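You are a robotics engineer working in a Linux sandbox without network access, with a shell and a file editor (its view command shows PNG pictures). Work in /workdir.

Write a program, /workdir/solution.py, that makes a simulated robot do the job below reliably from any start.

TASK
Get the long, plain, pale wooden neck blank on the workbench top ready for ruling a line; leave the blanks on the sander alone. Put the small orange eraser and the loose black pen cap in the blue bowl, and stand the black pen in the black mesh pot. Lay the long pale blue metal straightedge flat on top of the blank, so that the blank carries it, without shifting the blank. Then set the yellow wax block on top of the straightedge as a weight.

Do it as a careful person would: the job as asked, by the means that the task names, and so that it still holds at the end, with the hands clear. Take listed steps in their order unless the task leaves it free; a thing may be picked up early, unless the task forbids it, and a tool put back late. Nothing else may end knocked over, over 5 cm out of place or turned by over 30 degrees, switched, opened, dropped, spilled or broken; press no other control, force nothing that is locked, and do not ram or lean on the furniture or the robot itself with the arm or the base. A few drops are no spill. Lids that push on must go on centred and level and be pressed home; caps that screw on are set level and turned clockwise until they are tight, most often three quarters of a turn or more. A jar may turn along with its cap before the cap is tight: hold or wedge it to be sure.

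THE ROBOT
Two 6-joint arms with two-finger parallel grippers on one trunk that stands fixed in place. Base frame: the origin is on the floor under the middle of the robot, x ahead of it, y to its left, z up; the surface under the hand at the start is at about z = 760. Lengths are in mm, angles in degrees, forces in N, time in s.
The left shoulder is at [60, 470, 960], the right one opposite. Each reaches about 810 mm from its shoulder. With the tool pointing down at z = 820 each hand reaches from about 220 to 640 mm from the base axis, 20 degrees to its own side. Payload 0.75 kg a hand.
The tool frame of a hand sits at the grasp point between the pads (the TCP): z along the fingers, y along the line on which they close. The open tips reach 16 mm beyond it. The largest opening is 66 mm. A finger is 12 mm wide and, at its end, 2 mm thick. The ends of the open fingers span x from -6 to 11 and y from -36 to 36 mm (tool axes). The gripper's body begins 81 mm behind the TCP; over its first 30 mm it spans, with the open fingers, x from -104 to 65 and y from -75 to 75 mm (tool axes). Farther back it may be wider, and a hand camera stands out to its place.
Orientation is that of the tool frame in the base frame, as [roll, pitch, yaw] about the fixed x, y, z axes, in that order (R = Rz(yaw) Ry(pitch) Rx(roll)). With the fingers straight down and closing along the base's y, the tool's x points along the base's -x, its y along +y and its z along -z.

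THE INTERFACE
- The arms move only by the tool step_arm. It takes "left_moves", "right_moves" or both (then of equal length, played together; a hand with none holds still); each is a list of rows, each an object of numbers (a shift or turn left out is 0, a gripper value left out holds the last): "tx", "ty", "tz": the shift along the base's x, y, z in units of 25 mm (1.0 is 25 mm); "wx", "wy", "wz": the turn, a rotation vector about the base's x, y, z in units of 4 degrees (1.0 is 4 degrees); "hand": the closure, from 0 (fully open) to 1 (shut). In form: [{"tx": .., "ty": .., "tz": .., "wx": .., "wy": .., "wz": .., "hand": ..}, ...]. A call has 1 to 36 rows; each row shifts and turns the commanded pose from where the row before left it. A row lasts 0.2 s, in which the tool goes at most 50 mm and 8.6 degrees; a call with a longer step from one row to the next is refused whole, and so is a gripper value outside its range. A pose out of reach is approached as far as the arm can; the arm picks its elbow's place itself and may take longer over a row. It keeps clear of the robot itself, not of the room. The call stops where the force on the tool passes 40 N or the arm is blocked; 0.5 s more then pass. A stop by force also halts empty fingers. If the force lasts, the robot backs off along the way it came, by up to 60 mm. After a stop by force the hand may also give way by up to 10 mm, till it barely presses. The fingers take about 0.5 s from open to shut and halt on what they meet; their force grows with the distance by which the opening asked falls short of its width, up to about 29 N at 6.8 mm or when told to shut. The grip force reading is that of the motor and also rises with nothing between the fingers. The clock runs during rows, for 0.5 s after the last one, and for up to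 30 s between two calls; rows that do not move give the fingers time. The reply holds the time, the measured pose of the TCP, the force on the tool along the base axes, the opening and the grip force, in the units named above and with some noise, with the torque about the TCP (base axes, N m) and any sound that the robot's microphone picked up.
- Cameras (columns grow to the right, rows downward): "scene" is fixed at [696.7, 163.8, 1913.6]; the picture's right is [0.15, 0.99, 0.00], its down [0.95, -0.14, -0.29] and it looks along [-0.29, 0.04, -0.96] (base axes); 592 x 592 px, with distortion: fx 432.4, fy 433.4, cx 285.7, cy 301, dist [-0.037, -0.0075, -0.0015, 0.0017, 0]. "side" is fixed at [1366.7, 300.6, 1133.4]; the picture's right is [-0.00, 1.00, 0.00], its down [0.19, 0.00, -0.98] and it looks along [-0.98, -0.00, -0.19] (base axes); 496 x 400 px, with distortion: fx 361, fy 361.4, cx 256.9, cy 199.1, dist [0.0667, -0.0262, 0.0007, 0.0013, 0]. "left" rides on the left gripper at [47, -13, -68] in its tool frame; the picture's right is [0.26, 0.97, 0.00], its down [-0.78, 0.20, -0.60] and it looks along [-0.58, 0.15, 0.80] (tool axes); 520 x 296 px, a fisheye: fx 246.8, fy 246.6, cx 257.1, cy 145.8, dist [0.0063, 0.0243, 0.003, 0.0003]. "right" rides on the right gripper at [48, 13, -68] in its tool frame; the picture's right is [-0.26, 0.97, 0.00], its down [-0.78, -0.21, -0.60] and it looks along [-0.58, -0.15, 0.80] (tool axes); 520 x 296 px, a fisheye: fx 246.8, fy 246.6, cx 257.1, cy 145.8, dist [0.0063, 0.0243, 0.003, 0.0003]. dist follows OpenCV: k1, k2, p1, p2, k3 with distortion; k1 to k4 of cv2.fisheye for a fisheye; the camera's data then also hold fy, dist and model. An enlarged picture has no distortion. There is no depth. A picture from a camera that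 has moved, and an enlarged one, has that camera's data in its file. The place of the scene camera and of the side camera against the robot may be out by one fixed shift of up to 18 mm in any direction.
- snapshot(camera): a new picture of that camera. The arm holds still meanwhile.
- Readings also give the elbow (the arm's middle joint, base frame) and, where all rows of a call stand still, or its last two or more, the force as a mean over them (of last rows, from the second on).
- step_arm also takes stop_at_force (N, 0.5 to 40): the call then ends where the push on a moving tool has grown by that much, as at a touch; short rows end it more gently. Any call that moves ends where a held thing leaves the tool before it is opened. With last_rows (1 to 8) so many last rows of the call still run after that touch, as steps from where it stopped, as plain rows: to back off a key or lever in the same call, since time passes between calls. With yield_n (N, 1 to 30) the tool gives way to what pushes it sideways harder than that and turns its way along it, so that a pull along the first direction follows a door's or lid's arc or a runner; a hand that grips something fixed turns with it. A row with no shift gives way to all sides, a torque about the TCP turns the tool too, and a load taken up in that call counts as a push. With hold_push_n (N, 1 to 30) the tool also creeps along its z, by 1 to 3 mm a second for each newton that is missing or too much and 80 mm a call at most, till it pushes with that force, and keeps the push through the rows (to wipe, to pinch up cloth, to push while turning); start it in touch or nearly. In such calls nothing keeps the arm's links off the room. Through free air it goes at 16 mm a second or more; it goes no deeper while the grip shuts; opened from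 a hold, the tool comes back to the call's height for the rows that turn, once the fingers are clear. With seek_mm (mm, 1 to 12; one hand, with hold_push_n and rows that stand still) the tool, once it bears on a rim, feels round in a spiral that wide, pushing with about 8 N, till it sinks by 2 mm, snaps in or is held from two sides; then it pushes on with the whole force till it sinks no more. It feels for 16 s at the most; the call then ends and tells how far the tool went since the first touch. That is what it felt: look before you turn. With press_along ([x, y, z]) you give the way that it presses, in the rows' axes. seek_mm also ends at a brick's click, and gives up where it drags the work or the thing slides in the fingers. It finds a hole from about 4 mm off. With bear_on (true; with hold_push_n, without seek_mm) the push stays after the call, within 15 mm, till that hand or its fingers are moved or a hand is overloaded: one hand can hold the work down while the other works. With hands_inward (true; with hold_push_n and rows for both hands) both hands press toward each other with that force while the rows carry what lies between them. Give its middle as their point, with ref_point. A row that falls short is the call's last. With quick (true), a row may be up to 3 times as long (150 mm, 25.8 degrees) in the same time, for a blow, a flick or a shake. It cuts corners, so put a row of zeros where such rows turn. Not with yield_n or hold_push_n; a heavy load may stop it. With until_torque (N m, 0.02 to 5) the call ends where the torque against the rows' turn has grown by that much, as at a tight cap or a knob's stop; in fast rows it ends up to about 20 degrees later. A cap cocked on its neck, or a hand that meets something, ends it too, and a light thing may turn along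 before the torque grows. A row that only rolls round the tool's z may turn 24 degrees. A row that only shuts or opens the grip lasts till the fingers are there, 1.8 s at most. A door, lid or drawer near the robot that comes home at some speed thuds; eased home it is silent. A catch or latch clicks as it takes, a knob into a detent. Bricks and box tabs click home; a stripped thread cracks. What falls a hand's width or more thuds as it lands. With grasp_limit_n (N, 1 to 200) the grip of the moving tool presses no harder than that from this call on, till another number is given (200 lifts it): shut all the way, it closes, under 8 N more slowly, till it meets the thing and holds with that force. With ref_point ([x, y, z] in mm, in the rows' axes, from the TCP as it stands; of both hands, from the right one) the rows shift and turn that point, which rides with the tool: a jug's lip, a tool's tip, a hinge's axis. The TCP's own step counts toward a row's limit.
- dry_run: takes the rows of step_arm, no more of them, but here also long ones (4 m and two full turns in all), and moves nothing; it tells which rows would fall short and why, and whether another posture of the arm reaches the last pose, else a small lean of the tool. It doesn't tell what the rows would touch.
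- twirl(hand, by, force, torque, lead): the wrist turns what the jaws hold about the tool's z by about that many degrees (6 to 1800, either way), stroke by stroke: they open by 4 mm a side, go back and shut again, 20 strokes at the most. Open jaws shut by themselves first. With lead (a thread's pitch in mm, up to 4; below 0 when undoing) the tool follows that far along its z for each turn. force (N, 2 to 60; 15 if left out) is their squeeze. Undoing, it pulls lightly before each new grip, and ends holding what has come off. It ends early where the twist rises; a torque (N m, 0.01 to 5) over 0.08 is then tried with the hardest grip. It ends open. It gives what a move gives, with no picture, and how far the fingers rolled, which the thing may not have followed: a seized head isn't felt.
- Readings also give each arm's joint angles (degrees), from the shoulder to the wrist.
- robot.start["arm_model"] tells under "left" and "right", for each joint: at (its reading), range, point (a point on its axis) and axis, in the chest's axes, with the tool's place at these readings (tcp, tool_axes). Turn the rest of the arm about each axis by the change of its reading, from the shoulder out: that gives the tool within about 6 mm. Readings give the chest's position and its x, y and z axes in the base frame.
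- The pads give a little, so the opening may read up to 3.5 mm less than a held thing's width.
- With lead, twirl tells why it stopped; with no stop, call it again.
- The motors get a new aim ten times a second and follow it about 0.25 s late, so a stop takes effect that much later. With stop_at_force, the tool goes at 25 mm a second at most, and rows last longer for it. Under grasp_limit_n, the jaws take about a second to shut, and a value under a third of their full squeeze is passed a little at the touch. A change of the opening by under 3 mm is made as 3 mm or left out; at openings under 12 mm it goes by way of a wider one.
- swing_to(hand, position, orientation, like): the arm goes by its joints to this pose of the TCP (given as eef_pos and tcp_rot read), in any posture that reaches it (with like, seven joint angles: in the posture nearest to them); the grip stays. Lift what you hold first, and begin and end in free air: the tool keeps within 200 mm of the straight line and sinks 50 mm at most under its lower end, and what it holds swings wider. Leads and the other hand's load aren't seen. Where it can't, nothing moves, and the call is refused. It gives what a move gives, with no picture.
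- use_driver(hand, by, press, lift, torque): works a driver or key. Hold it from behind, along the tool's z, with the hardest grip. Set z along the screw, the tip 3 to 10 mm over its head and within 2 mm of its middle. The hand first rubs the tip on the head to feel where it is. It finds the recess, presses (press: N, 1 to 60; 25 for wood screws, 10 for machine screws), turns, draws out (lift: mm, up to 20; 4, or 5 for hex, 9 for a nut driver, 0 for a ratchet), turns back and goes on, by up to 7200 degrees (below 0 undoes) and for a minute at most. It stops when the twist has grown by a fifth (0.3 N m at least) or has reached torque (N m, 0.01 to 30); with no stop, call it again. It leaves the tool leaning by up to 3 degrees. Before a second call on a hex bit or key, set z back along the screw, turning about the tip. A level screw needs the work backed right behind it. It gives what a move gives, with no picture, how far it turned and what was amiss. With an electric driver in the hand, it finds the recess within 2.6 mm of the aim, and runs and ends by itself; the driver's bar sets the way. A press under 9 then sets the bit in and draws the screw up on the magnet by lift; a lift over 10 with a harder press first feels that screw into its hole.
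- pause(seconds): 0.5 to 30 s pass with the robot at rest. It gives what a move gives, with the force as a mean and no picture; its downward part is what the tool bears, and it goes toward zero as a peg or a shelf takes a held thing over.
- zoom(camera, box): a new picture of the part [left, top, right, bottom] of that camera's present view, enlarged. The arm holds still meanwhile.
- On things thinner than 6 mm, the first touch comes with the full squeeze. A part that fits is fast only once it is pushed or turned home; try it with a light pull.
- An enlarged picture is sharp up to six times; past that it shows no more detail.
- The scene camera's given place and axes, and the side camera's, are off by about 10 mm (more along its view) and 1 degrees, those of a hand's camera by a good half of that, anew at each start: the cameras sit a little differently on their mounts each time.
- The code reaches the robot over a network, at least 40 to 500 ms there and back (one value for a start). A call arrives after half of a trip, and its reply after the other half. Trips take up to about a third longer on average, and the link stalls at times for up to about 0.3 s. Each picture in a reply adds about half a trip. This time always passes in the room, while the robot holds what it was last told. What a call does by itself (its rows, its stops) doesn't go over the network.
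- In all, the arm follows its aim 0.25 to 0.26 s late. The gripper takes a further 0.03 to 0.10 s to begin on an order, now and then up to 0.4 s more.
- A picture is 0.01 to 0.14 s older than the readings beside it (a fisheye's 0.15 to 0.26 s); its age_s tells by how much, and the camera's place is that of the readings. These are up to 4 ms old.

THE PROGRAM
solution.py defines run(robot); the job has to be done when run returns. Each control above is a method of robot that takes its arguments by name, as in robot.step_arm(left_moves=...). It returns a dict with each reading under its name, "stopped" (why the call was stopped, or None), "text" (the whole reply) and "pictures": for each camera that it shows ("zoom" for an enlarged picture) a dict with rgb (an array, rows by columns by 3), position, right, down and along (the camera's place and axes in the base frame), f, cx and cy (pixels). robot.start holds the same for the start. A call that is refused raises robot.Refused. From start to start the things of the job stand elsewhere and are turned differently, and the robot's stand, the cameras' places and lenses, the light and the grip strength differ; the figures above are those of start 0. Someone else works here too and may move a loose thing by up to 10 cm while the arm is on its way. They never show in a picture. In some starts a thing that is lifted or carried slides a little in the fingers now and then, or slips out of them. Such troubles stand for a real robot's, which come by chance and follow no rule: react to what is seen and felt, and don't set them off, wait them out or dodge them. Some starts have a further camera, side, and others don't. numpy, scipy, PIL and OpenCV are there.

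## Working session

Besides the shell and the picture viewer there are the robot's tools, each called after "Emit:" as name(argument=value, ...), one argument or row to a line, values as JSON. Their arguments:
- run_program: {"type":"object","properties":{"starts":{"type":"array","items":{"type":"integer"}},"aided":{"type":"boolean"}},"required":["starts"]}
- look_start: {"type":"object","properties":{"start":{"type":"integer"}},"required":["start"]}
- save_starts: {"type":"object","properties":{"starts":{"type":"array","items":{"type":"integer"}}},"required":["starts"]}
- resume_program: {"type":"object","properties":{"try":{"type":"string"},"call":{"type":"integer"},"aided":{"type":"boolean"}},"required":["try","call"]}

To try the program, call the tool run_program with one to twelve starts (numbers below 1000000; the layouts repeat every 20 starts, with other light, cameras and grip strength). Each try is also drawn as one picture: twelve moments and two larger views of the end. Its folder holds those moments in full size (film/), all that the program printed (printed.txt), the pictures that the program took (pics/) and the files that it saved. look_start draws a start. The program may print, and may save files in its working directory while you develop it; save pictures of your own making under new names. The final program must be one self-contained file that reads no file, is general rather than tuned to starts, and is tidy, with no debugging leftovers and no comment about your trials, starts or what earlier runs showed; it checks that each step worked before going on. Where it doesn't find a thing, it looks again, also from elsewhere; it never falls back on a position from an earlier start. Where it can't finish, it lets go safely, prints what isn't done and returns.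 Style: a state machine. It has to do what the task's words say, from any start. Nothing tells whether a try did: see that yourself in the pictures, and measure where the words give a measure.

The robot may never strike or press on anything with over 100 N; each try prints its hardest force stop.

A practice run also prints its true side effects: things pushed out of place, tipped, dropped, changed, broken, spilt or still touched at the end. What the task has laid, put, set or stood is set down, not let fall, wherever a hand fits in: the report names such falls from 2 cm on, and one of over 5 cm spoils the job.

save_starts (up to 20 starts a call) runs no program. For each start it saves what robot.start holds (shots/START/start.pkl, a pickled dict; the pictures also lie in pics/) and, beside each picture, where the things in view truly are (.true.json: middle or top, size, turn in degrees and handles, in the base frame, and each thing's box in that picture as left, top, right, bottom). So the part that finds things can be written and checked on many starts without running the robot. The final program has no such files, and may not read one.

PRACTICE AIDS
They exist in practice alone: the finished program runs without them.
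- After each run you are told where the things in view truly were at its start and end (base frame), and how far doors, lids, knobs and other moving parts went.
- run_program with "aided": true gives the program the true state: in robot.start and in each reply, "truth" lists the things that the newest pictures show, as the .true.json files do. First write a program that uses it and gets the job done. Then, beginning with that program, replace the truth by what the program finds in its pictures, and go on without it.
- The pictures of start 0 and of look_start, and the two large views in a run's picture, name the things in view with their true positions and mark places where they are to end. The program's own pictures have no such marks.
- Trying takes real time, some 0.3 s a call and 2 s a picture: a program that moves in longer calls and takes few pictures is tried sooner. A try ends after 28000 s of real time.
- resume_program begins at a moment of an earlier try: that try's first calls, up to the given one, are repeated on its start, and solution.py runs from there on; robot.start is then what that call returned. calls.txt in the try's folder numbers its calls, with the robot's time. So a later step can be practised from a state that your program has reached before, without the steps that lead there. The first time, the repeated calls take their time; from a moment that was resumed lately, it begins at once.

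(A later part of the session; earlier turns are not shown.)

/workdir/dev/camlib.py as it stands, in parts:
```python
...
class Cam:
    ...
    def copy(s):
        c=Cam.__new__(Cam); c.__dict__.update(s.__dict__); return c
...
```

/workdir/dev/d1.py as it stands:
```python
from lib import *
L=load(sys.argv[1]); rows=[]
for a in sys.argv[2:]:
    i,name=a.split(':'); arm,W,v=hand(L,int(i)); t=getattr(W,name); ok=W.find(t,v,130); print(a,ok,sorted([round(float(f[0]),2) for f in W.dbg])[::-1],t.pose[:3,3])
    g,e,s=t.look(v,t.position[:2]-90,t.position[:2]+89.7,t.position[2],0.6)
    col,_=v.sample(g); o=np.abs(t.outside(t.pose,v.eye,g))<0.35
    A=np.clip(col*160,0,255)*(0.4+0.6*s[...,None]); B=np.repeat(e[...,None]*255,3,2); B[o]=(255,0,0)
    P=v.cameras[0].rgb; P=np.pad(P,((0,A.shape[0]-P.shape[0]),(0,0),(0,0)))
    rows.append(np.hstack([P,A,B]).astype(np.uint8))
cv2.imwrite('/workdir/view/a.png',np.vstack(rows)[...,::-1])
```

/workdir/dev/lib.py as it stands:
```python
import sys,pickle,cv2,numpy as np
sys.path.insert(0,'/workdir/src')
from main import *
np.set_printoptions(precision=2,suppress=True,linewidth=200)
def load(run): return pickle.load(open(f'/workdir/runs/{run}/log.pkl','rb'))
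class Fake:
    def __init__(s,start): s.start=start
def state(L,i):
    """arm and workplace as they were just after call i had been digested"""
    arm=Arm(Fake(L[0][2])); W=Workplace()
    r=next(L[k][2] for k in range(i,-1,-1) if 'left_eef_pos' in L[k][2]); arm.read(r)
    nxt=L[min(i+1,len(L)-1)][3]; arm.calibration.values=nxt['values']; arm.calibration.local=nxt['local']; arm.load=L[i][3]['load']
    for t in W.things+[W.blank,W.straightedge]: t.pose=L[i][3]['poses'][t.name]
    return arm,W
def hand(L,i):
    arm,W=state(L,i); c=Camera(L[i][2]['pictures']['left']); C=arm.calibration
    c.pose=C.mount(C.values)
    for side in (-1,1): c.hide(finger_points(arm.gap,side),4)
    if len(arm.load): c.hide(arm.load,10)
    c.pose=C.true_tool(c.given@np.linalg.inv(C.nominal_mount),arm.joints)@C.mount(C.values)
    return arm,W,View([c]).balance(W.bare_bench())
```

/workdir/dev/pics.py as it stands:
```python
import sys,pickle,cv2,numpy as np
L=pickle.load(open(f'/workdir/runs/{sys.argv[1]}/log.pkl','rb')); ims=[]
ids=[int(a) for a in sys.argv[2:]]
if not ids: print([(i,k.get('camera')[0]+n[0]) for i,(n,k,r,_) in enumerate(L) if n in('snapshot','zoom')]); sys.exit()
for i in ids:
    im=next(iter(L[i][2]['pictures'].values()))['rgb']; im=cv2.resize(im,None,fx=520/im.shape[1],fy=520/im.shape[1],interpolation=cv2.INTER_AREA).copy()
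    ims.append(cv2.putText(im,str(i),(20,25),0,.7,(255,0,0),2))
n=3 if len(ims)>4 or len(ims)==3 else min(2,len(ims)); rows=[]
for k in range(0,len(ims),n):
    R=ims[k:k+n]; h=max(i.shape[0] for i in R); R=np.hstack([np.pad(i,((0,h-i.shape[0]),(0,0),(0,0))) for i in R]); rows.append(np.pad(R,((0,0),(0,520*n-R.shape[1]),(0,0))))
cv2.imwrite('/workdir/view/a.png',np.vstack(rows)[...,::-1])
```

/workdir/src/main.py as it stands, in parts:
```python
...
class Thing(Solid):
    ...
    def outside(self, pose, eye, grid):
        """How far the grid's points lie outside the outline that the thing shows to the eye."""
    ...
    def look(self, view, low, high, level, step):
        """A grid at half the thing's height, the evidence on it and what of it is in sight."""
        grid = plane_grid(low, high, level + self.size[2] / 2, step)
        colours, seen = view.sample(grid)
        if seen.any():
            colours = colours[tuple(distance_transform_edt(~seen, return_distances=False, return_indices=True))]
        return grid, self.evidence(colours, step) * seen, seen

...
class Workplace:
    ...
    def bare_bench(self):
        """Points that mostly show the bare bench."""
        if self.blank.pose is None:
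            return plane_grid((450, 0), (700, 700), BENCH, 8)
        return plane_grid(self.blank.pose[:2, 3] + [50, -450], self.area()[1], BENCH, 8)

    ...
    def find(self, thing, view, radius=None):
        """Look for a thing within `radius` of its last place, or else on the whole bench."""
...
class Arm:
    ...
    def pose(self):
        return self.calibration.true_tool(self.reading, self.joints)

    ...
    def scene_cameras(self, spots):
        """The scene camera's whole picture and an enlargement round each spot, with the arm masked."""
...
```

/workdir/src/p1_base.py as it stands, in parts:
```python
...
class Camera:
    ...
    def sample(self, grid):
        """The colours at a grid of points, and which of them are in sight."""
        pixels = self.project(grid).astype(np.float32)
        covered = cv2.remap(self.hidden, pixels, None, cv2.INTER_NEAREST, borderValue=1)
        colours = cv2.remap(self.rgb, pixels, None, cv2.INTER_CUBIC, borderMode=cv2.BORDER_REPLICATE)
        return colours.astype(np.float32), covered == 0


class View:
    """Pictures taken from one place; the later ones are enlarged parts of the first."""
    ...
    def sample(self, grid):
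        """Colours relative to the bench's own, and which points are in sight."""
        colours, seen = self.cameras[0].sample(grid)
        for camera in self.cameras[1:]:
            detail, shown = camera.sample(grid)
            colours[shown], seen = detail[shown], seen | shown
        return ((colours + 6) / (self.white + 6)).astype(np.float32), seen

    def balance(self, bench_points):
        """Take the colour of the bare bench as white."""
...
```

```bash
cd /workdir; grep -h "play" runs/010_*/trace.txt; for s in 1 2 7 9; do echo == $s; grep -v "^  [0-9]\|^ place True\|^CHOOSE" runs/010_start$s/trace.txt | sed -n '/^APPROACH/,$p' | grep "find\|lowered\|!!\|pen in\|place\|grasp" | cut -c1-135 | head -$([ $s = 2 ] && echo 22 || echo 0); done; grep -h "lowered" runs/010_start[179]/trace.txt; grep -h "find pen hand\|pen in\|place False" runs/010_*/trace.txt | cut -c1-140
```

```text
 play [0.   0.93 0.47 0.36 0.2  0.06]
 play [0.11 0.85 0.43 0.06 0.28 0.02]
 play [0.04 0.98 0.47 0.23 0.13 0.  ]
 play [0.03 0.9  0.48 0.33 0.2  0.04]
== 1
== 2
 grasp (8, 0, 0, 0) cost 0
 find eraser hand True q[0.9  0.9  0.9  0.85] [335.2 256.3 782. ] yaw -1.02 true [348.0, 261.0, 788.0] yaw 0.0 tilt 0
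 lowered err [ 0.72 -0.25  0.32 -0.11 -0.09  0.22]
 find bowl hand True q[0.95 0.77 0.76] [514.6 221.2 760. ] yaw 0.00 true [518.0, 227.0, 785.0] yaw 69.0 tilt 0
 lowered err [ 0.92 -0.37  1.16 -0.14 -0.35 -0.  ]
 find bowl hand True q[0.81 0.79 0.79] [515.5 221.5 760. ] yaw 0.00 true [518.0, 228.0, 785.0] yaw 69.0 tilt 0
 find eraser hand True q[0.83 0.83 0.83 0.83] [500.7 214.1 763. ] yaw 155.95 true [513.0, 217.0, 770.0] yaw -24.0 tilt 0
 grasp (0, 0, -10, 0) cost 1
 find pen cap hand True q[0.74 0.74 0.74] [330.9   1.9 782. ] yaw 0.00 true [344.0, 8.0, 787.0] yaw -87.0 tilt 91
 lowered err [ 0.7  -0.68  0.27 -0.19 -0.19 -0.07]
 find bowl hand True q[0.72 0.71 0.67] [512.7 221.9 760. ] yaw 0.00 true [518.0, 228.0, 785.0] yaw 69.0 tilt 0
 lowered err [ 0.98 -0.98  1.39 -0.13 -0.45 -0.14]
 find bowl hand True q[0.77 0.76 0.72] [512.9 221.5 760. ] yaw 0.00 true [518.0, 228.0, 785.0] yaw 69.0 tilt 0
 find pen cap hand True q[0.8 0.8 0.8] [523.6 235.7 763. ] yaw -32.98 true [534.0, 238.0, 769.0] yaw -121.0 tilt 91
 grasp (-38, 180, -10, 0) cost 1
 find pen hand True q[0.66 0.66 0.  ] [334.  125.4 782. ] yaw 90.00 true [338.0, 130.0, 786.0] yaw 1.0 tilt 90
 lowered err [ 0.19 -0.57 -0.29 -0.09  0.06  0.01]
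 find pot scene True q[0.59 0.58 0.57] [419.1 125.6 760. ] yaw 0.00 true [523.0, 66.0, 809.0] yaw 162.0 tilt 0
 find pot scene True q[0.89 0.87 0.86] [517.7  60.5 760. ] yaw 0.00 true [523.0, 66.0, 809.0] yaw 162.0 tilt 0
 find pot scene True q[0.62 0.57 0.57] [418.6 139.1 760. ] yaw 0.00 true [523.0, 66.0, 809.0] yaw 162.0 tilt 0
 find pot scene True q[0.9  0.87 0.85] [518.4  58.6 760. ] yaw 0.00 true [523.0, 66.0, 809.0] yaw 162.0 tilt 0
!! CARRY: the pot is somewhere else at each look
== 7
== 9
 lowered err [-0.25 -0.58 -1.73 -0.05  0.1  -0.18]
 lowered err [-0.64 -0.17  0.23  0.14  0.15  0.11]
 lowered err [ 0.94 -0.68  0.34 -0.26 -0.04 -0.06]
 lowered err [ 2.49 -2.83  0.65 -0.29 -0.82  0.12]
 lowered err [ 0.51 -0.78  0.14  0.04 -0.08 -0.1 ]
 lowered err [ 2.88  0.68  3.56 -0.76 -0.28  0.55]
 lowered err [-0.07 -0.2  -0.59  0.1  -0.   -0.16]
 lowered err [-0.08 -1.31  0.68 -0.17 -0.26  0.03]
 lowered err [-4.48  1.01 -0.2   0.02  0.39  0.07]
 lowered err [ 2.41  0.02  0.95  0.11 -0.55 -0.02]
 lowered err [-0.25  0.54 -0.15  0.1   0.06 -0.11]
 lowered err [ 0.04  1.02 -1.78 -0.16 -0.05  0.41]
 lowered err [-1.28  1.51 -2.08  0.13  0.07  0.08]
 lowered err [ 0.1  -0.1   0.39 -0.04 -0.14  0.14]
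 lowered err [-1.04  1.98 -0.6   0.24 -0.04 -0.03]
 lowered err [ 0.25 -2.95  9.13 -0.97 -0.41 -0.44]
 lowered err [-0.13  0.14  0.3  -0.16  0.18 -0.4 ]
 lowered err [ 0.65 -0.57  1.8  -0.14 -0.3  -0.04]
 lowered err [-3.49  0.79 -2.45  0.18  0.56  0.13]
 lowered err [ 2.01 -0.36  0.92 -0.2  -0.64 -0.24]
 lowered err [-1.34  1.69 -0.49  0.21  0.37 -0.22]
 lowered err [-2.11  0.52 -2.05  0.25  0.13 -0.4 ]
 lowered err [ 0.28  0.13 -0.74 -0.   -0.26 -0.06]
 lowered err [-0.37 -0.25  0.41 -0.15 -0.   -0.34]
 lowered err [-0.22 -1.21 -0.26 -0.1   0.02 -0.3 ]
 lowered err [-0.81  0.19  0.49  0.45  0.26 -0.13]
 lowered err [-1.48 -0.24  0.32 -0.06  0.3  -0.17]
 lowered err [ 1.04  0.79  2.31  0.31 -0.21  0.39]
 lowered err [ 1.42 -0.26 -0.75 -0.39 -0.46 -0.12]
 lowered err [ 3.41 -1.17  1.03  0.08 -0.83  0.22]
 find pen hand True q[0.5  0.48] [396.7 124.4 782. ] yaw 91.79 true [388.0, 80.0, 786.0] yaw 1.0 tilt 90
 find pen hand True q[0.52 0.31] [398.2  77.1 782. ] yaw 91.79 true [388.0, 80.0, 786.0] yaw 1.0 tilt 90
 find pen hand True q[0.55 0.44 0.31] [397.2 118.3 782. ] yaw 91.79 true [388.0, 80.0, 786.0] yaw 1.0 tilt 90
 find pen hand False q[0.43 0.36] [397.2 118.3 782. ] yaw 91.79 true [388.0, 80.0, 786.0] yaw 1.0 tilt 90
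 find pen hand False q[0.48 0.39] [399.   79.2 782. ] yaw 91.79 true [388.0, 80.0, 786.0] yaw 1.0 tilt 90
 find pen hand True q[0.48 0.37] [399.   85.4 782. ] yaw 91.79 true [388.0, 80.0, 786.0] yaw 1.0 tilt 90
 pen in pot 0.62 true [518.0, -47.0, 834.0] yaw 132.0 tilt 0
 find pen hand True q[0.66 0.66 0.  ] [334.  125.4 782. ] yaw 90.00 true [338.0, 130.0, 786.0] yaw 1.0 tilt 90
!! Not done: stand the pen in the pot; lay the straightedge on the blank; set the wax block on the straightedge
 find pen hand True q[0.52 0.48 0.45] [378.7 118.4 782. ] yaw 91.12 true [388.0, 80.0, 787.0] yaw 1.0 tilt 90
 find pen hand True q[0.57 0.44 0.12] [379.2  77.6 782. ] yaw 91.12 true [388.0, 80.0, 787.0] yaw 1.0 tilt 90
 find pen hand True q[0.53 0.2 ] [381.   84.8 782. ] yaw 91.12 true [388.0, 80.0, 787.0] yaw 1.0 tilt 90
 pen in pot 0.15 true [485.0, -31.0, 830.0] yaw 173.0 tilt 23
 pen in pot 0.78 true [485.0, -31.0, 830.0] yaw 173.0 tilt 23
 find pen hand False q[0.47 0.32 0.15] [390.2  77.7 782. ] yaw 91.56 true [388.0, 80.0, 787.0] yaw 1.0 tilt 90
 find pen hand False q[0.47 0.19 0.12] [391.7  79.7 782. ] yaw 91.56 true [388.0, 80.0, 787.0] yaw 1.0 tilt 90
 find pen hand True q[0.49 0.26 0.22] [391.   81.4 782. ] yaw 91.34 true [388.0, 80.0, 787.0] yaw 1.0 tilt 90
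 pen in pot 0.61 true [520.0, -78.0, 833.0] yaw 169.0 tilt 15
```

```bash
cd /workdir; sed -n '/^APPROACH eraser/,/^APPROACH pen call/p' runs/010_start7/trace.txt | cut -c1-135
```

```text
APPROACH eraser call 28 t52
 grasp (8, 180, 10, 0) cost 5
  29 t75 28r d [-50.2  72.6 -79. ] tip [404.7 203.8 854.8] F [-11.   6.  -2.] gap 66.0 
  30 t77 6r d [ 0.5  1.6 -6. ] tip [406.5 206.7 845.7] F [ 4. -2. -3.] gap 66.0 
  31 t78 2r d [0. 0. 0.] tip [406.7 206.5 845.4] F [12. -7. -1.] gap 40.0 
 place True 60/70 own [ 0.48 -0.07  0.35 -0.02 -0.06  0.01]
 find eraser hand True q[0.84 0.83 0.83 0.8 ] [378.9 207.6 782. ] yaw 0.00 true [398.0, 211.0, 788.0] yaw 0.0 tilt 0
GRASP eraser call 33 t78
  34 t84 8r d [-19.8  -0.9 -30.7] tip [384.9 208.8 814.4] F [ 5. -4. -3.] gap 40.0 
  35 t86 8r d [  1.7  -1.3 -15.4] tip [387.9 207.3 802.3] F [-6.  5. -3.] gap 40.0 
  36 t88 7r d [-0.9  0.3 -9.6] tip [387.1 206.9 793.6] F [-4.  2. -2.] gap 40.0 
  37 t90 7r d [-0.2  0.7 -5.1] tip [385.7 207.8 787.3] F [-2.  1. -1.] gap 40.0 
  38 t93 7r d [-0.  -0.  -1.9] tip [386.5 207.  786.3] F [ 4. -4. -1.] gap 40.0 
  39 t95 7r d [-0.  -0.  -1.5] tip [386.6 208.2 785.2] F [ 1. -1. -1.] gap 40.0 
 lowered err [-0.25  0.54 -0.15  0.1   0.06 -0.11]
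  40 t98 5r d [0. 0. 0.] tip [387.  207.8 785.2] F [ 3. -4.  1.] gap 21.4 
  41 t100 9r d [ 0.4  0.1 65.2] tip [388.2 207.4 847.8] F [ 6. -4. -2.] gap 21.4 
CARRY eraser call 41 t100
  42 t108 30r d [ 164.  -102.8   -0.2] tip [558.  107.2 839.2] F [-12.   8.  -2.] gap 21.4 
  43 t110 6r d [ 0.5 -0.5  3.8] tip [557.1 106.1 831.1] F [ 18. -13.  -2.] gap 21.4 
  44 t112 7r d [ 2.   0.1 11.7] tip [560.1 104.  844.6] F [ 13. -11.  -3.] gap 21.4 
 place True 24/25 own [-0.22 -0.26 -0.23 -0.    0.01  0.07]
 find bowl hand True q[0.78 0.68 0.6 ] [569.6  87.7 760. ] yaw 0.00 true [559.0, 107.0, 785.0] yaw 86.0 tilt 0
  47 t118 9r d [  2.7 -21.8   1. ] tip [563.3  79.9 852.2] F [ 9. -8.  2.] gap 21.4 
  48 t120 6r d [-0.3 -0.5 -7.1] tip [562.2  77.6 846.4] F [ 6. -5.  0.] gap 21.4 
 place True 33/34 own [-0.17 -0.15  0.3  -0.09 -0.01 -0.01]
 find bowl hand True q[0.83 0.75 0.65] [559.   98.7 760. ] yaw 0.00 true [559.0, 107.0, 785.0] yaw 86.0 tilt 0
  51 t125 9r d [ 5.3 28.  -2.6] tip [565.9 109.8 836.5] F [ 5. -5. -2.] gap 21.4 
  52 t127 6r d [ 0.6 -1.8  7.4] tip [567.5 110.2 840.7] F [ 19. -13.  -1.] gap 21.4 
 place True 30/32 own [-0.23 -0.26  0.13 -0.02  0.03  0.05]
 find bowl hand True q[0.9  0.73 0.61] [565.5  97.  760. ] yaw 0.00 true [559.0, 107.0, 785.0] yaw 86.0 tilt 0
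SET_DOWN eraser call 54 t127
  55 t132 8r d [  5.6  -4.  -32.7] tip [574.9 104.  818.9] F [ 0. -0. -1.] gap 21.4 
  56 t135 8r d [ -1.3   2.2 -22. ] tip [570.4 107.4 796.7] F [-13.  10.  -0.] gap 21.4 
  57 t137 7r d [  2.9  -1.  -10.8] tip [574.5 106.5 785.7] F [-4.  4.  2.] gap 21.4 
  58 t139 8r d [-1.3 -0.3 -5.2] tip [572.7 108.5 778.5] F [ 8. -6.  0.] gap 21.4 
  59 t142 7r d [-0.  -0.  -1.5] tip [574.8 107.  780.5] F [ 6. -6.  2.] gap 21.4 
  60 t144 7r d [-0.  -0.  -3.2] tip [573.4 107.4 775.4] F [-2.  1. -1.] gap 21.4 
 lowered err [ 0.04  1.02 -1.78 -0.16 -0.05  0.41]
  61 t146 2r d [0. 0. 0.] tip [573.7 107.5 775.5] F [-1.  1.  1.] gap 30.4 
  62 t148 8r d [ 0.7  0.7 65.1] tip [574.4 105.9 833.9] F [ 3. -2. -3.] gap 30.4 
CHECK eraser call 62 t148
  63 t149 2r d [0. 0. 0.] tip [574.2 106.1 833.7] F [ 15. -12.  -1.] gap 66.0 
  64 t152 7r d [-29.4  15.6  22.1] tip [545.2 121.7 856.4] F [ 4. -3. -4.] gap 66.0 
 place True 52/55 own [-0.17 -0.21 -0.05 -0.06 -0.08  0.08]
 find bowl hand True q[0.79 0.78 0.73] [557.4  99.7 760. ] yaw 0.00 true [568.0, 106.0, 785.0] yaw 87.0 tilt 0
 place True 52/52 own [-0.18 -0.02 -0.01 -0.01 -0.07 -0.03]
 find eraser hand True q[0.81 0.81 0.79 0.79] [579.1  97.5 763. ] yaw 138.49 true [581.0, 113.0, 770.0] yaw 137.0 tilt 0
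CHOOSE eraser call 68 t152
APPROACH pen cap call 68 t152
 grasp (0, 180, -30, -10) cost 17
  69 t163 6r d [ 0.2  0.2 11.4] tip [544.6 117.7 868.1] F [ 5. -4. -2.] gap 66.0 
  70 t169 25r d [-205.8 -160.9    2. ] tip [349.1 -34.  874.8] F [ 0.  2. -4.] gap 66.0 
  71 t171 7r d [ -2.3  -2.9 -27.7] tip [348.5 -35.5 851.9] F [0. 2. 0.] gap 66.0 
  72 t174 2r d [0. 0. 0.] tip [348.6 -36.5 852.8] F [-2.  6. -0.] gap 27.9 
 place True 15/23 own [ 1.7  -1.15 -1.56 -0.06 -0.   -0.1 ]
 find pen cap hand True q[0.57 0.53 0.37] [368.4 -45.4 782. ] yaw -2.98 true [394.0, -42.0, 787.0] yaw -87.0 tilt 91
GRASP pen cap call 74 t174
  75 t179 8r d [ 16.6  -8.3 -32.2] tip [366.6 -45.7 816.1] F [ 0. -3.  0.] gap 27.9 
  76 t182 8r d [  1.3   0.1 -15. ] tip [369.3 -44.5 802.4] F [0. 1. 0.] gap 27.9 
  77 t184 7r d [-1.1 -1.  -8.1] tip [368.7 -43.7 793.7] F [-4. 10. -0.] gap 27.9 
  78 t186 7r d [-0.5 -1.6 -3.7] tip [369.4 -46.8 792.4] F [1. 0. 1.] gap 27.9 
  79 t189 8r d [-1.1  1.2 -4.1] tip [367.1 -43.8 786.3] F [-0.  3.  0.] gap 27.9 
 lowered err [-1.28  1.51 -2.08  0.13  0.07  0.08]
  80 t192 5r d [0. 0. 0.] tip [366.1 -44.9 785.9] F [-4.  8. -0.] gap 9.9 
  81 t195 10r d [ 3.8  0.3 68.3] tip [369.  -48.  848.4] F [  4. -10.  -2.] gap 9.9 
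  82 t197 6r d [-0.8  2.6  4.9] tip [368.4 -43.9 851.7] F [ 2. -1. -5.] gap 9.9 
CARRY pen cap call 82 t197
  83 t206 36r d [123.8  94.4 -14.4] tip [476.2  41.3 851.9] F [-4.  4.  2.] gap 9.7 
  84 t212 25r d [64.7 60.6  2.4] tip [542.3  93.5 850.2] F [ 9. -6.  1.] gap 9.9 
  85 t214 6r d [ 1.1  2.8 -6.8] tip [543.9  99.7 833. ] F [-0.  0. -5.] gap 9.7 
  86 t216 7r d [ 0.  -2.7  9.7] tip [544.5  96.3 846.8] F [ 16. -10.  -0.] gap 9.7 
 place True 31/34 own [-0.61 -0.67  0.39  0.06 -0.12 -0.12]
 find bowl hand True q[0.54 0.42 0.28] [560.1  97.5 760. ] yaw 0.00 true [568.0, 106.0, 785.0] yaw 87.0 tilt 0
SET_DOWN pen cap call 88 t216
  89 t221 8r d [  4.   -2.4 -37.4] tip [547.1  94.1 820. ] F [-13.   9.  -1.] gap 9.7 
  90 t223 8r d [ -0.4   0.5 -23. ] tip [544.   95.3 795.8] F [-16.  10.  -1.] gap 9.7 
  91 t225 7r d [  2.6  -0.7 -10.7] tip [547.3  94.1 783. ] F [12. -7.  1.] gap 9.7 
  92 t228 7r d [-0.7  0.6 -4.4] tip [545.1  95.1 777.1] F [-0.  0. -1.] gap 9.7 
  93 t230 7r d [-0.  -0.  -1.5] tip [547.   94.  778.2] F [ 6. -3.  1.] gap 9.7 
  94 t232 7r d [-0. -0. -2.] tip [546.9  94.6 776.6] F [-11.   7.   0.] gap 9.7 
 lowered err [ 0.1  -0.1   0.39 -0.04 -0.14  0.14]
  95 t233 2r d [0. 0. 0.] tip [546.8  94.2 776.9] F [-11.   7.  -1.] gap 19.7 
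  96 t236 8r d [ 0.6  0.2 65.1] tip [546.9  94.3 832.7] F [ 20. -13.  -3.] gap 19.7 
CHECK pen cap call 96 t236
  97 t237 2r d [0. 0. 0.] tip [546.9  94.5 832.8] F [13. -8. -1.] gap 65.5 
  98 t239 7r d [-1.1 18.4 28.9] tip [547.2 110.9 863.9] F [ 17. -12.   0.] gap 65.5 
 place True 92/95 own [-0.39 -0.    0.58  0.02  0.05 -0.11]
 find bowl hand True q[0.83 0.82 0.78] [558.   95.3 760. ] yaw 0.00 true [569.0, 101.0, 785.0] yaw 89.0 tilt 0
 place True 92/96 own [-0.37  0.19  0.6  -0.02  0.03 -0.11]
 find pen cap hand True q[0.68 0.4  0.33] [551.1  89.7 763. ] yaw -55.54 true [567.0, 88.0, 769.0] yaw -142.0 tilt 91
CHOOSE pen cap call 102 t239
APPROACH pen call 102 t239
```

```bash
cd /workdir/dev; for s in 1 9; do grep -B4 "find pen hand" ../runs/010_start$s/trace.txt | grep "^  [0-9]" | tail -2; done; python3 pics.py 010_start7 | cut -c1-400; python3 d1.py 010_start7 46:bowl 54:bowl 74:cap 88:bowl
```

```text
  135 t292 6r d [ 4.9 -4.4  6.7] tip [399.3 145.8 842.8] F [ 7. -6. -1.] gap 27.2 
  136 t293 2r d [0. 0. 0.] tip [398.4 146.2 842.1] F [ 9. -7. -1.] gap 27.2 
  130 t286 6r d [ 5.6 -5.4  6.2] tip [391.  146.4 842.7] F [ 2. -2. -1.] gap 26.6 
  131 t287 2r d [0. 0. 0.] tip [390.9 146.3 842.7] F [ 1. -1.  0.] gap 26.6 
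[(4, 'ss'), (5, 'ss'), (6, 'sz'), (7, 'sz'), (8, 'sz'), (16, 'ls'), (19, 'ls'), (22, 'ls'), (25, 'ls'), (28, 'ls'), (33, 'ls'), (46, 'ls'), (50, 'ls'), (54, 'ls'), (66, 'ls'), (68, 'ls'), (74, 'ls'), (88, 'ls'), (100, 'ls'), (102, 'ls'), (108, 'ls'), (112, 'ls'), (116, 'ls'), (127, 'ss'), (128, 'sz'), (138, 'ls'), (141, 'ls'), (146, 'ls'), (147, 'ss'), (160, 'ls'), (161, 'ss'), (173, 'ls'), (174, 
46:bowl True [0.78, 0.68, 0.6] [569.62  87.74 760.  ]
54:bowl True [0.9, 0.73, 0.61] [565.48  96.98 760.  ]
74:cap True [0.57, 0.53, 0.37] [368.35 -45.4  782.  ]
88:bowl True [0.54, 0.42, 0.28] [560.1   97.47 760.  ]
```

View /workdir/view/a.png

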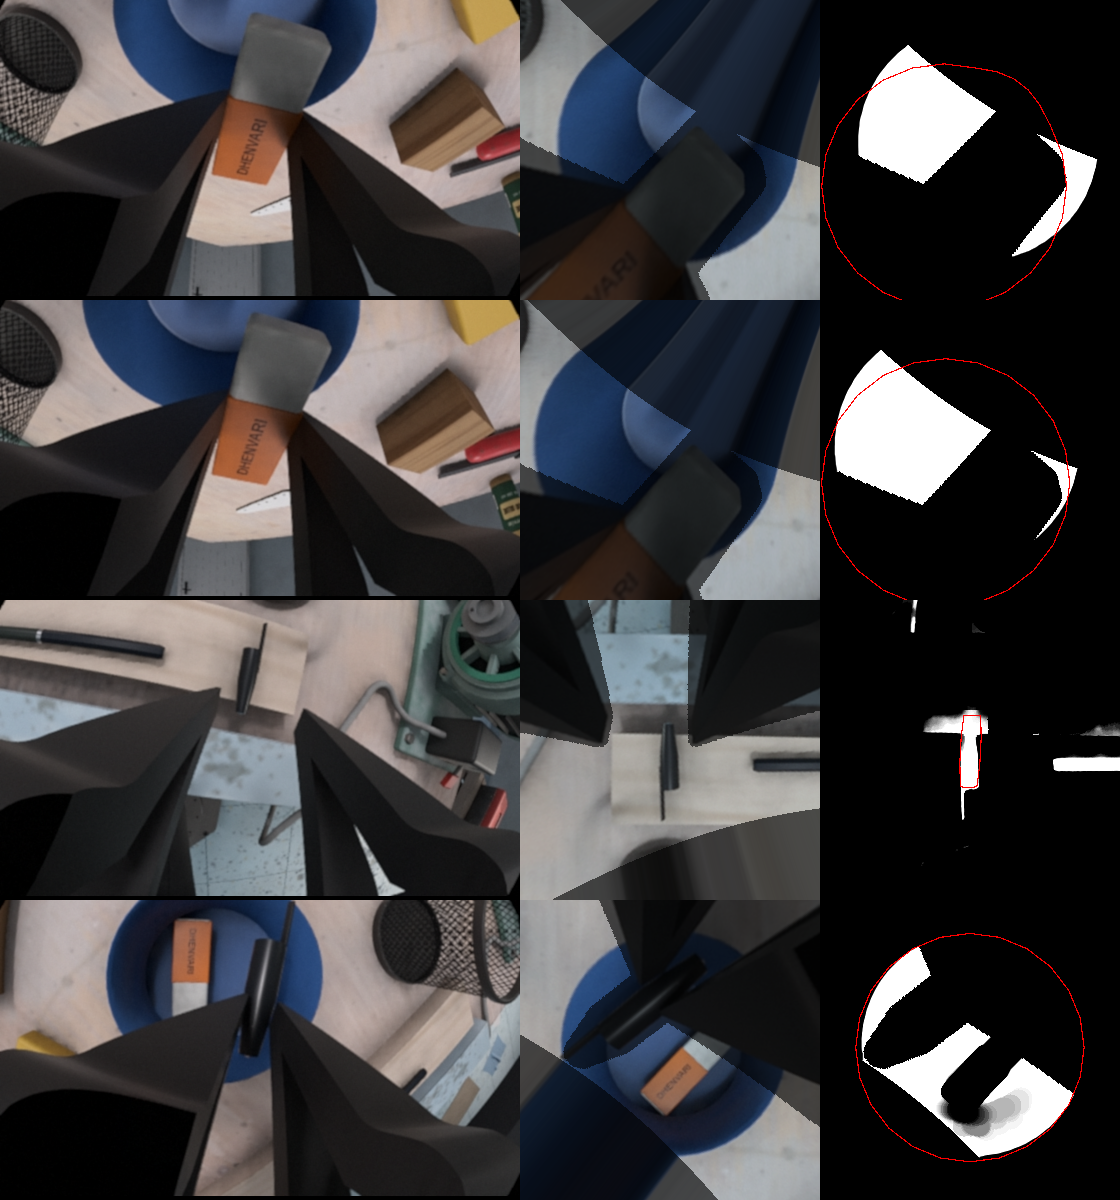

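```bash
cd /workdir/dev; cat >> lib.py <<'E'
def scene(L,i):
    """scene view whose snapshot is call i"""
    arm,W=state(L,i); it=iter(range(i,len(L)))
    class R:
        def snapshot(s,**k): return L[next(it)][2]
        zoom=snapshot
    arm.robot=R(); n=0
    while i+n+1<len(L) and L[i+n+1][0]=='zoom': n+=1
    return arm,W,View(arm.scene_cameras([np.array([400.,300,760])]*n)).balance(W.bare_bench())
def anyview(L,i): return hand(L,i) if L[i][1]['camera']=='left' else scene(L,i)
E
cat > d1.py <<'E'
from lib import *
rows=[]; cache={}
for a in sys.argv[1:]:
    run,i,name=a.split(':'); L=cache.get(run) or cache.setdefault(run,load(run)); arm,W,v=anyview(L,int(i)); t=getattr(W,name); p0=t.pose
    ok=W.find(t,v,130); print(a,ok,sorted([round(float(f[0]),2) for f in W.dbg])[::-1],t.pose[:3,3],'was',p0[:3,3])
    g,e,s=t.look(v,p0[:2,3]-120,p0[:2,3]+119.7,p0[2,3],0.8)
    col,_=v.sample(g)
    A=np.clip(col*160,0,255)*(0.4+0.6*s[...,None]); B=np.repeat(e[...,None]*255,3,2); B[~s]=(0,0,90)
    B[np.abs(t.outside(p0,v.eye,g))<0.45]=(0,200,0); B[np.abs(t.outside(t.pose,v.eye,g))<0.45]=(255,0,0)
    c=v.cameras[-1]; P=c.rgb.copy(); P[cv2.morphologyEx(c.hidden,cv2.MORPH_GRADIENT,np.ones((2,2)))>0]=(255,0,255)
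    P=P if c.fisheye else cv2.resize(P,(300,300),interpolation=cv2.INTER_AREA); P=np.pad(P,((0,300-P.shape[0]),(0,520-P.shape[1]),(0,0)))
    rows.append(np.hstack([P,A,B]).astype(np.uint8))
cv2.imwrite('/workdir/view/a.png',np.vstack(rows)[...,::-1])
E
python3 pics.py 010_start2 | cut -c1-420; python3 pics.py 010_start1 | cut -c1-420;  python3 pics.py 010_start9 | cut -c1-420
```

```text
[(3, 'ss'), (4, 'ss'), (5, 'sz'), (6, 'sz'), (7, 'sz'), (15, 'ls'), (18, 'ls'), (21, 'ls'), (24, 'ls'), (27, 'ls'), (31, 'ls'), (41, 'ls'), (56, 'ls'), (58, 'ls'), (62, 'ls'), (77, 'ls'), (92, 'ls'), (94, 'ls'), (99, 'ls'), (111, 'ss'), (112, 'sz'), (116, 'ss'), (117, 'sz'), (121, 'ss'), (122, 'sz'), (124, 'ss'), (125, 'sz'), (129, 'ss'), (130, 'sz'), (131, 'sz'), (132, 'sz'), (136, 'ss'), (137, 'sz'), (139, 'ss'), (
[(4, 'ss'), (5, 'ss'), (6, 'sz'), (7, 'sz'), (8, 'sz'), (16, 'ls'), (19, 'ls'), (22, 'ls'), (25, 'ls'), (28, 'ls'), (32, 'ls'), (43, 'ls'), (55, 'ls'), (57, 'ls'), (62, 'ls'), (75, 'ls'), (90, 'ls'), (92, 'ls'), (96, 'ls'), (100, 'ls'), (104, 'ls'), (108, 'ls'), (109, 'ss'), (110, 'sz'), (115, 'ss'), (116, 'sz'), (117, 'sz'), (118, 'sz'), (123, 'ls'), (124, 'ss'), (125, 'sz'), (130, 'ss'), (131, 'sz'), (132, 'sz'), (
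[(3, 'ss'), (4, 'ss'), (5, 'sz'), (6, 'sz'), (7, 'sz'), (15, 'ls'), (18, 'ls'), (21, 'ls'), (24, 'ls'), (27, 'ls'), (32, 'ls'), (44, 'ls'), (55, 'ls'), (57, 'ls'), (62, 'ls'), (75, 'ls'), (86, 'ls'), (88, 'ls'), (89, 'ss'), (90, 'sz'), (95, 'ss'), (96, 'sz'), (97, 'sz'), (98, 'sz'), (103, 'ls'), (104, 'ss'), (105, 'sz'), (110, 'ss'), (111, 'sz'), (112, 'sz'), (113, 'sz'), (118, 'ls'), (119, 'ss'), (120, 'sz'), (125, 
```

```bash
cd /workdir/dev; python3 d1.py 010_start2:111:pot 010_start1:96:pen 010_start9:103:pen 010_start9:88:cap
```

```text
010_start2:111:pot True [0.59, 0.58, 0.57] [419.07 125.57 760.  ] was [518.91  58.91 760.  ]
010_start1:96:pen True [0.5, 0.48] [396.71 124.42 782.  ] was [398.71  79.21 782.  ]
010_start9:103:pen False [0.47, 0.32, 0.15] [390.21  77.71 782.  ] was [390.21  77.71 782.  ]
010_start9:88:cap False [0.43, 0.34] [566.44  82.52 777.44] was [566.44  82.52 777.44]
```

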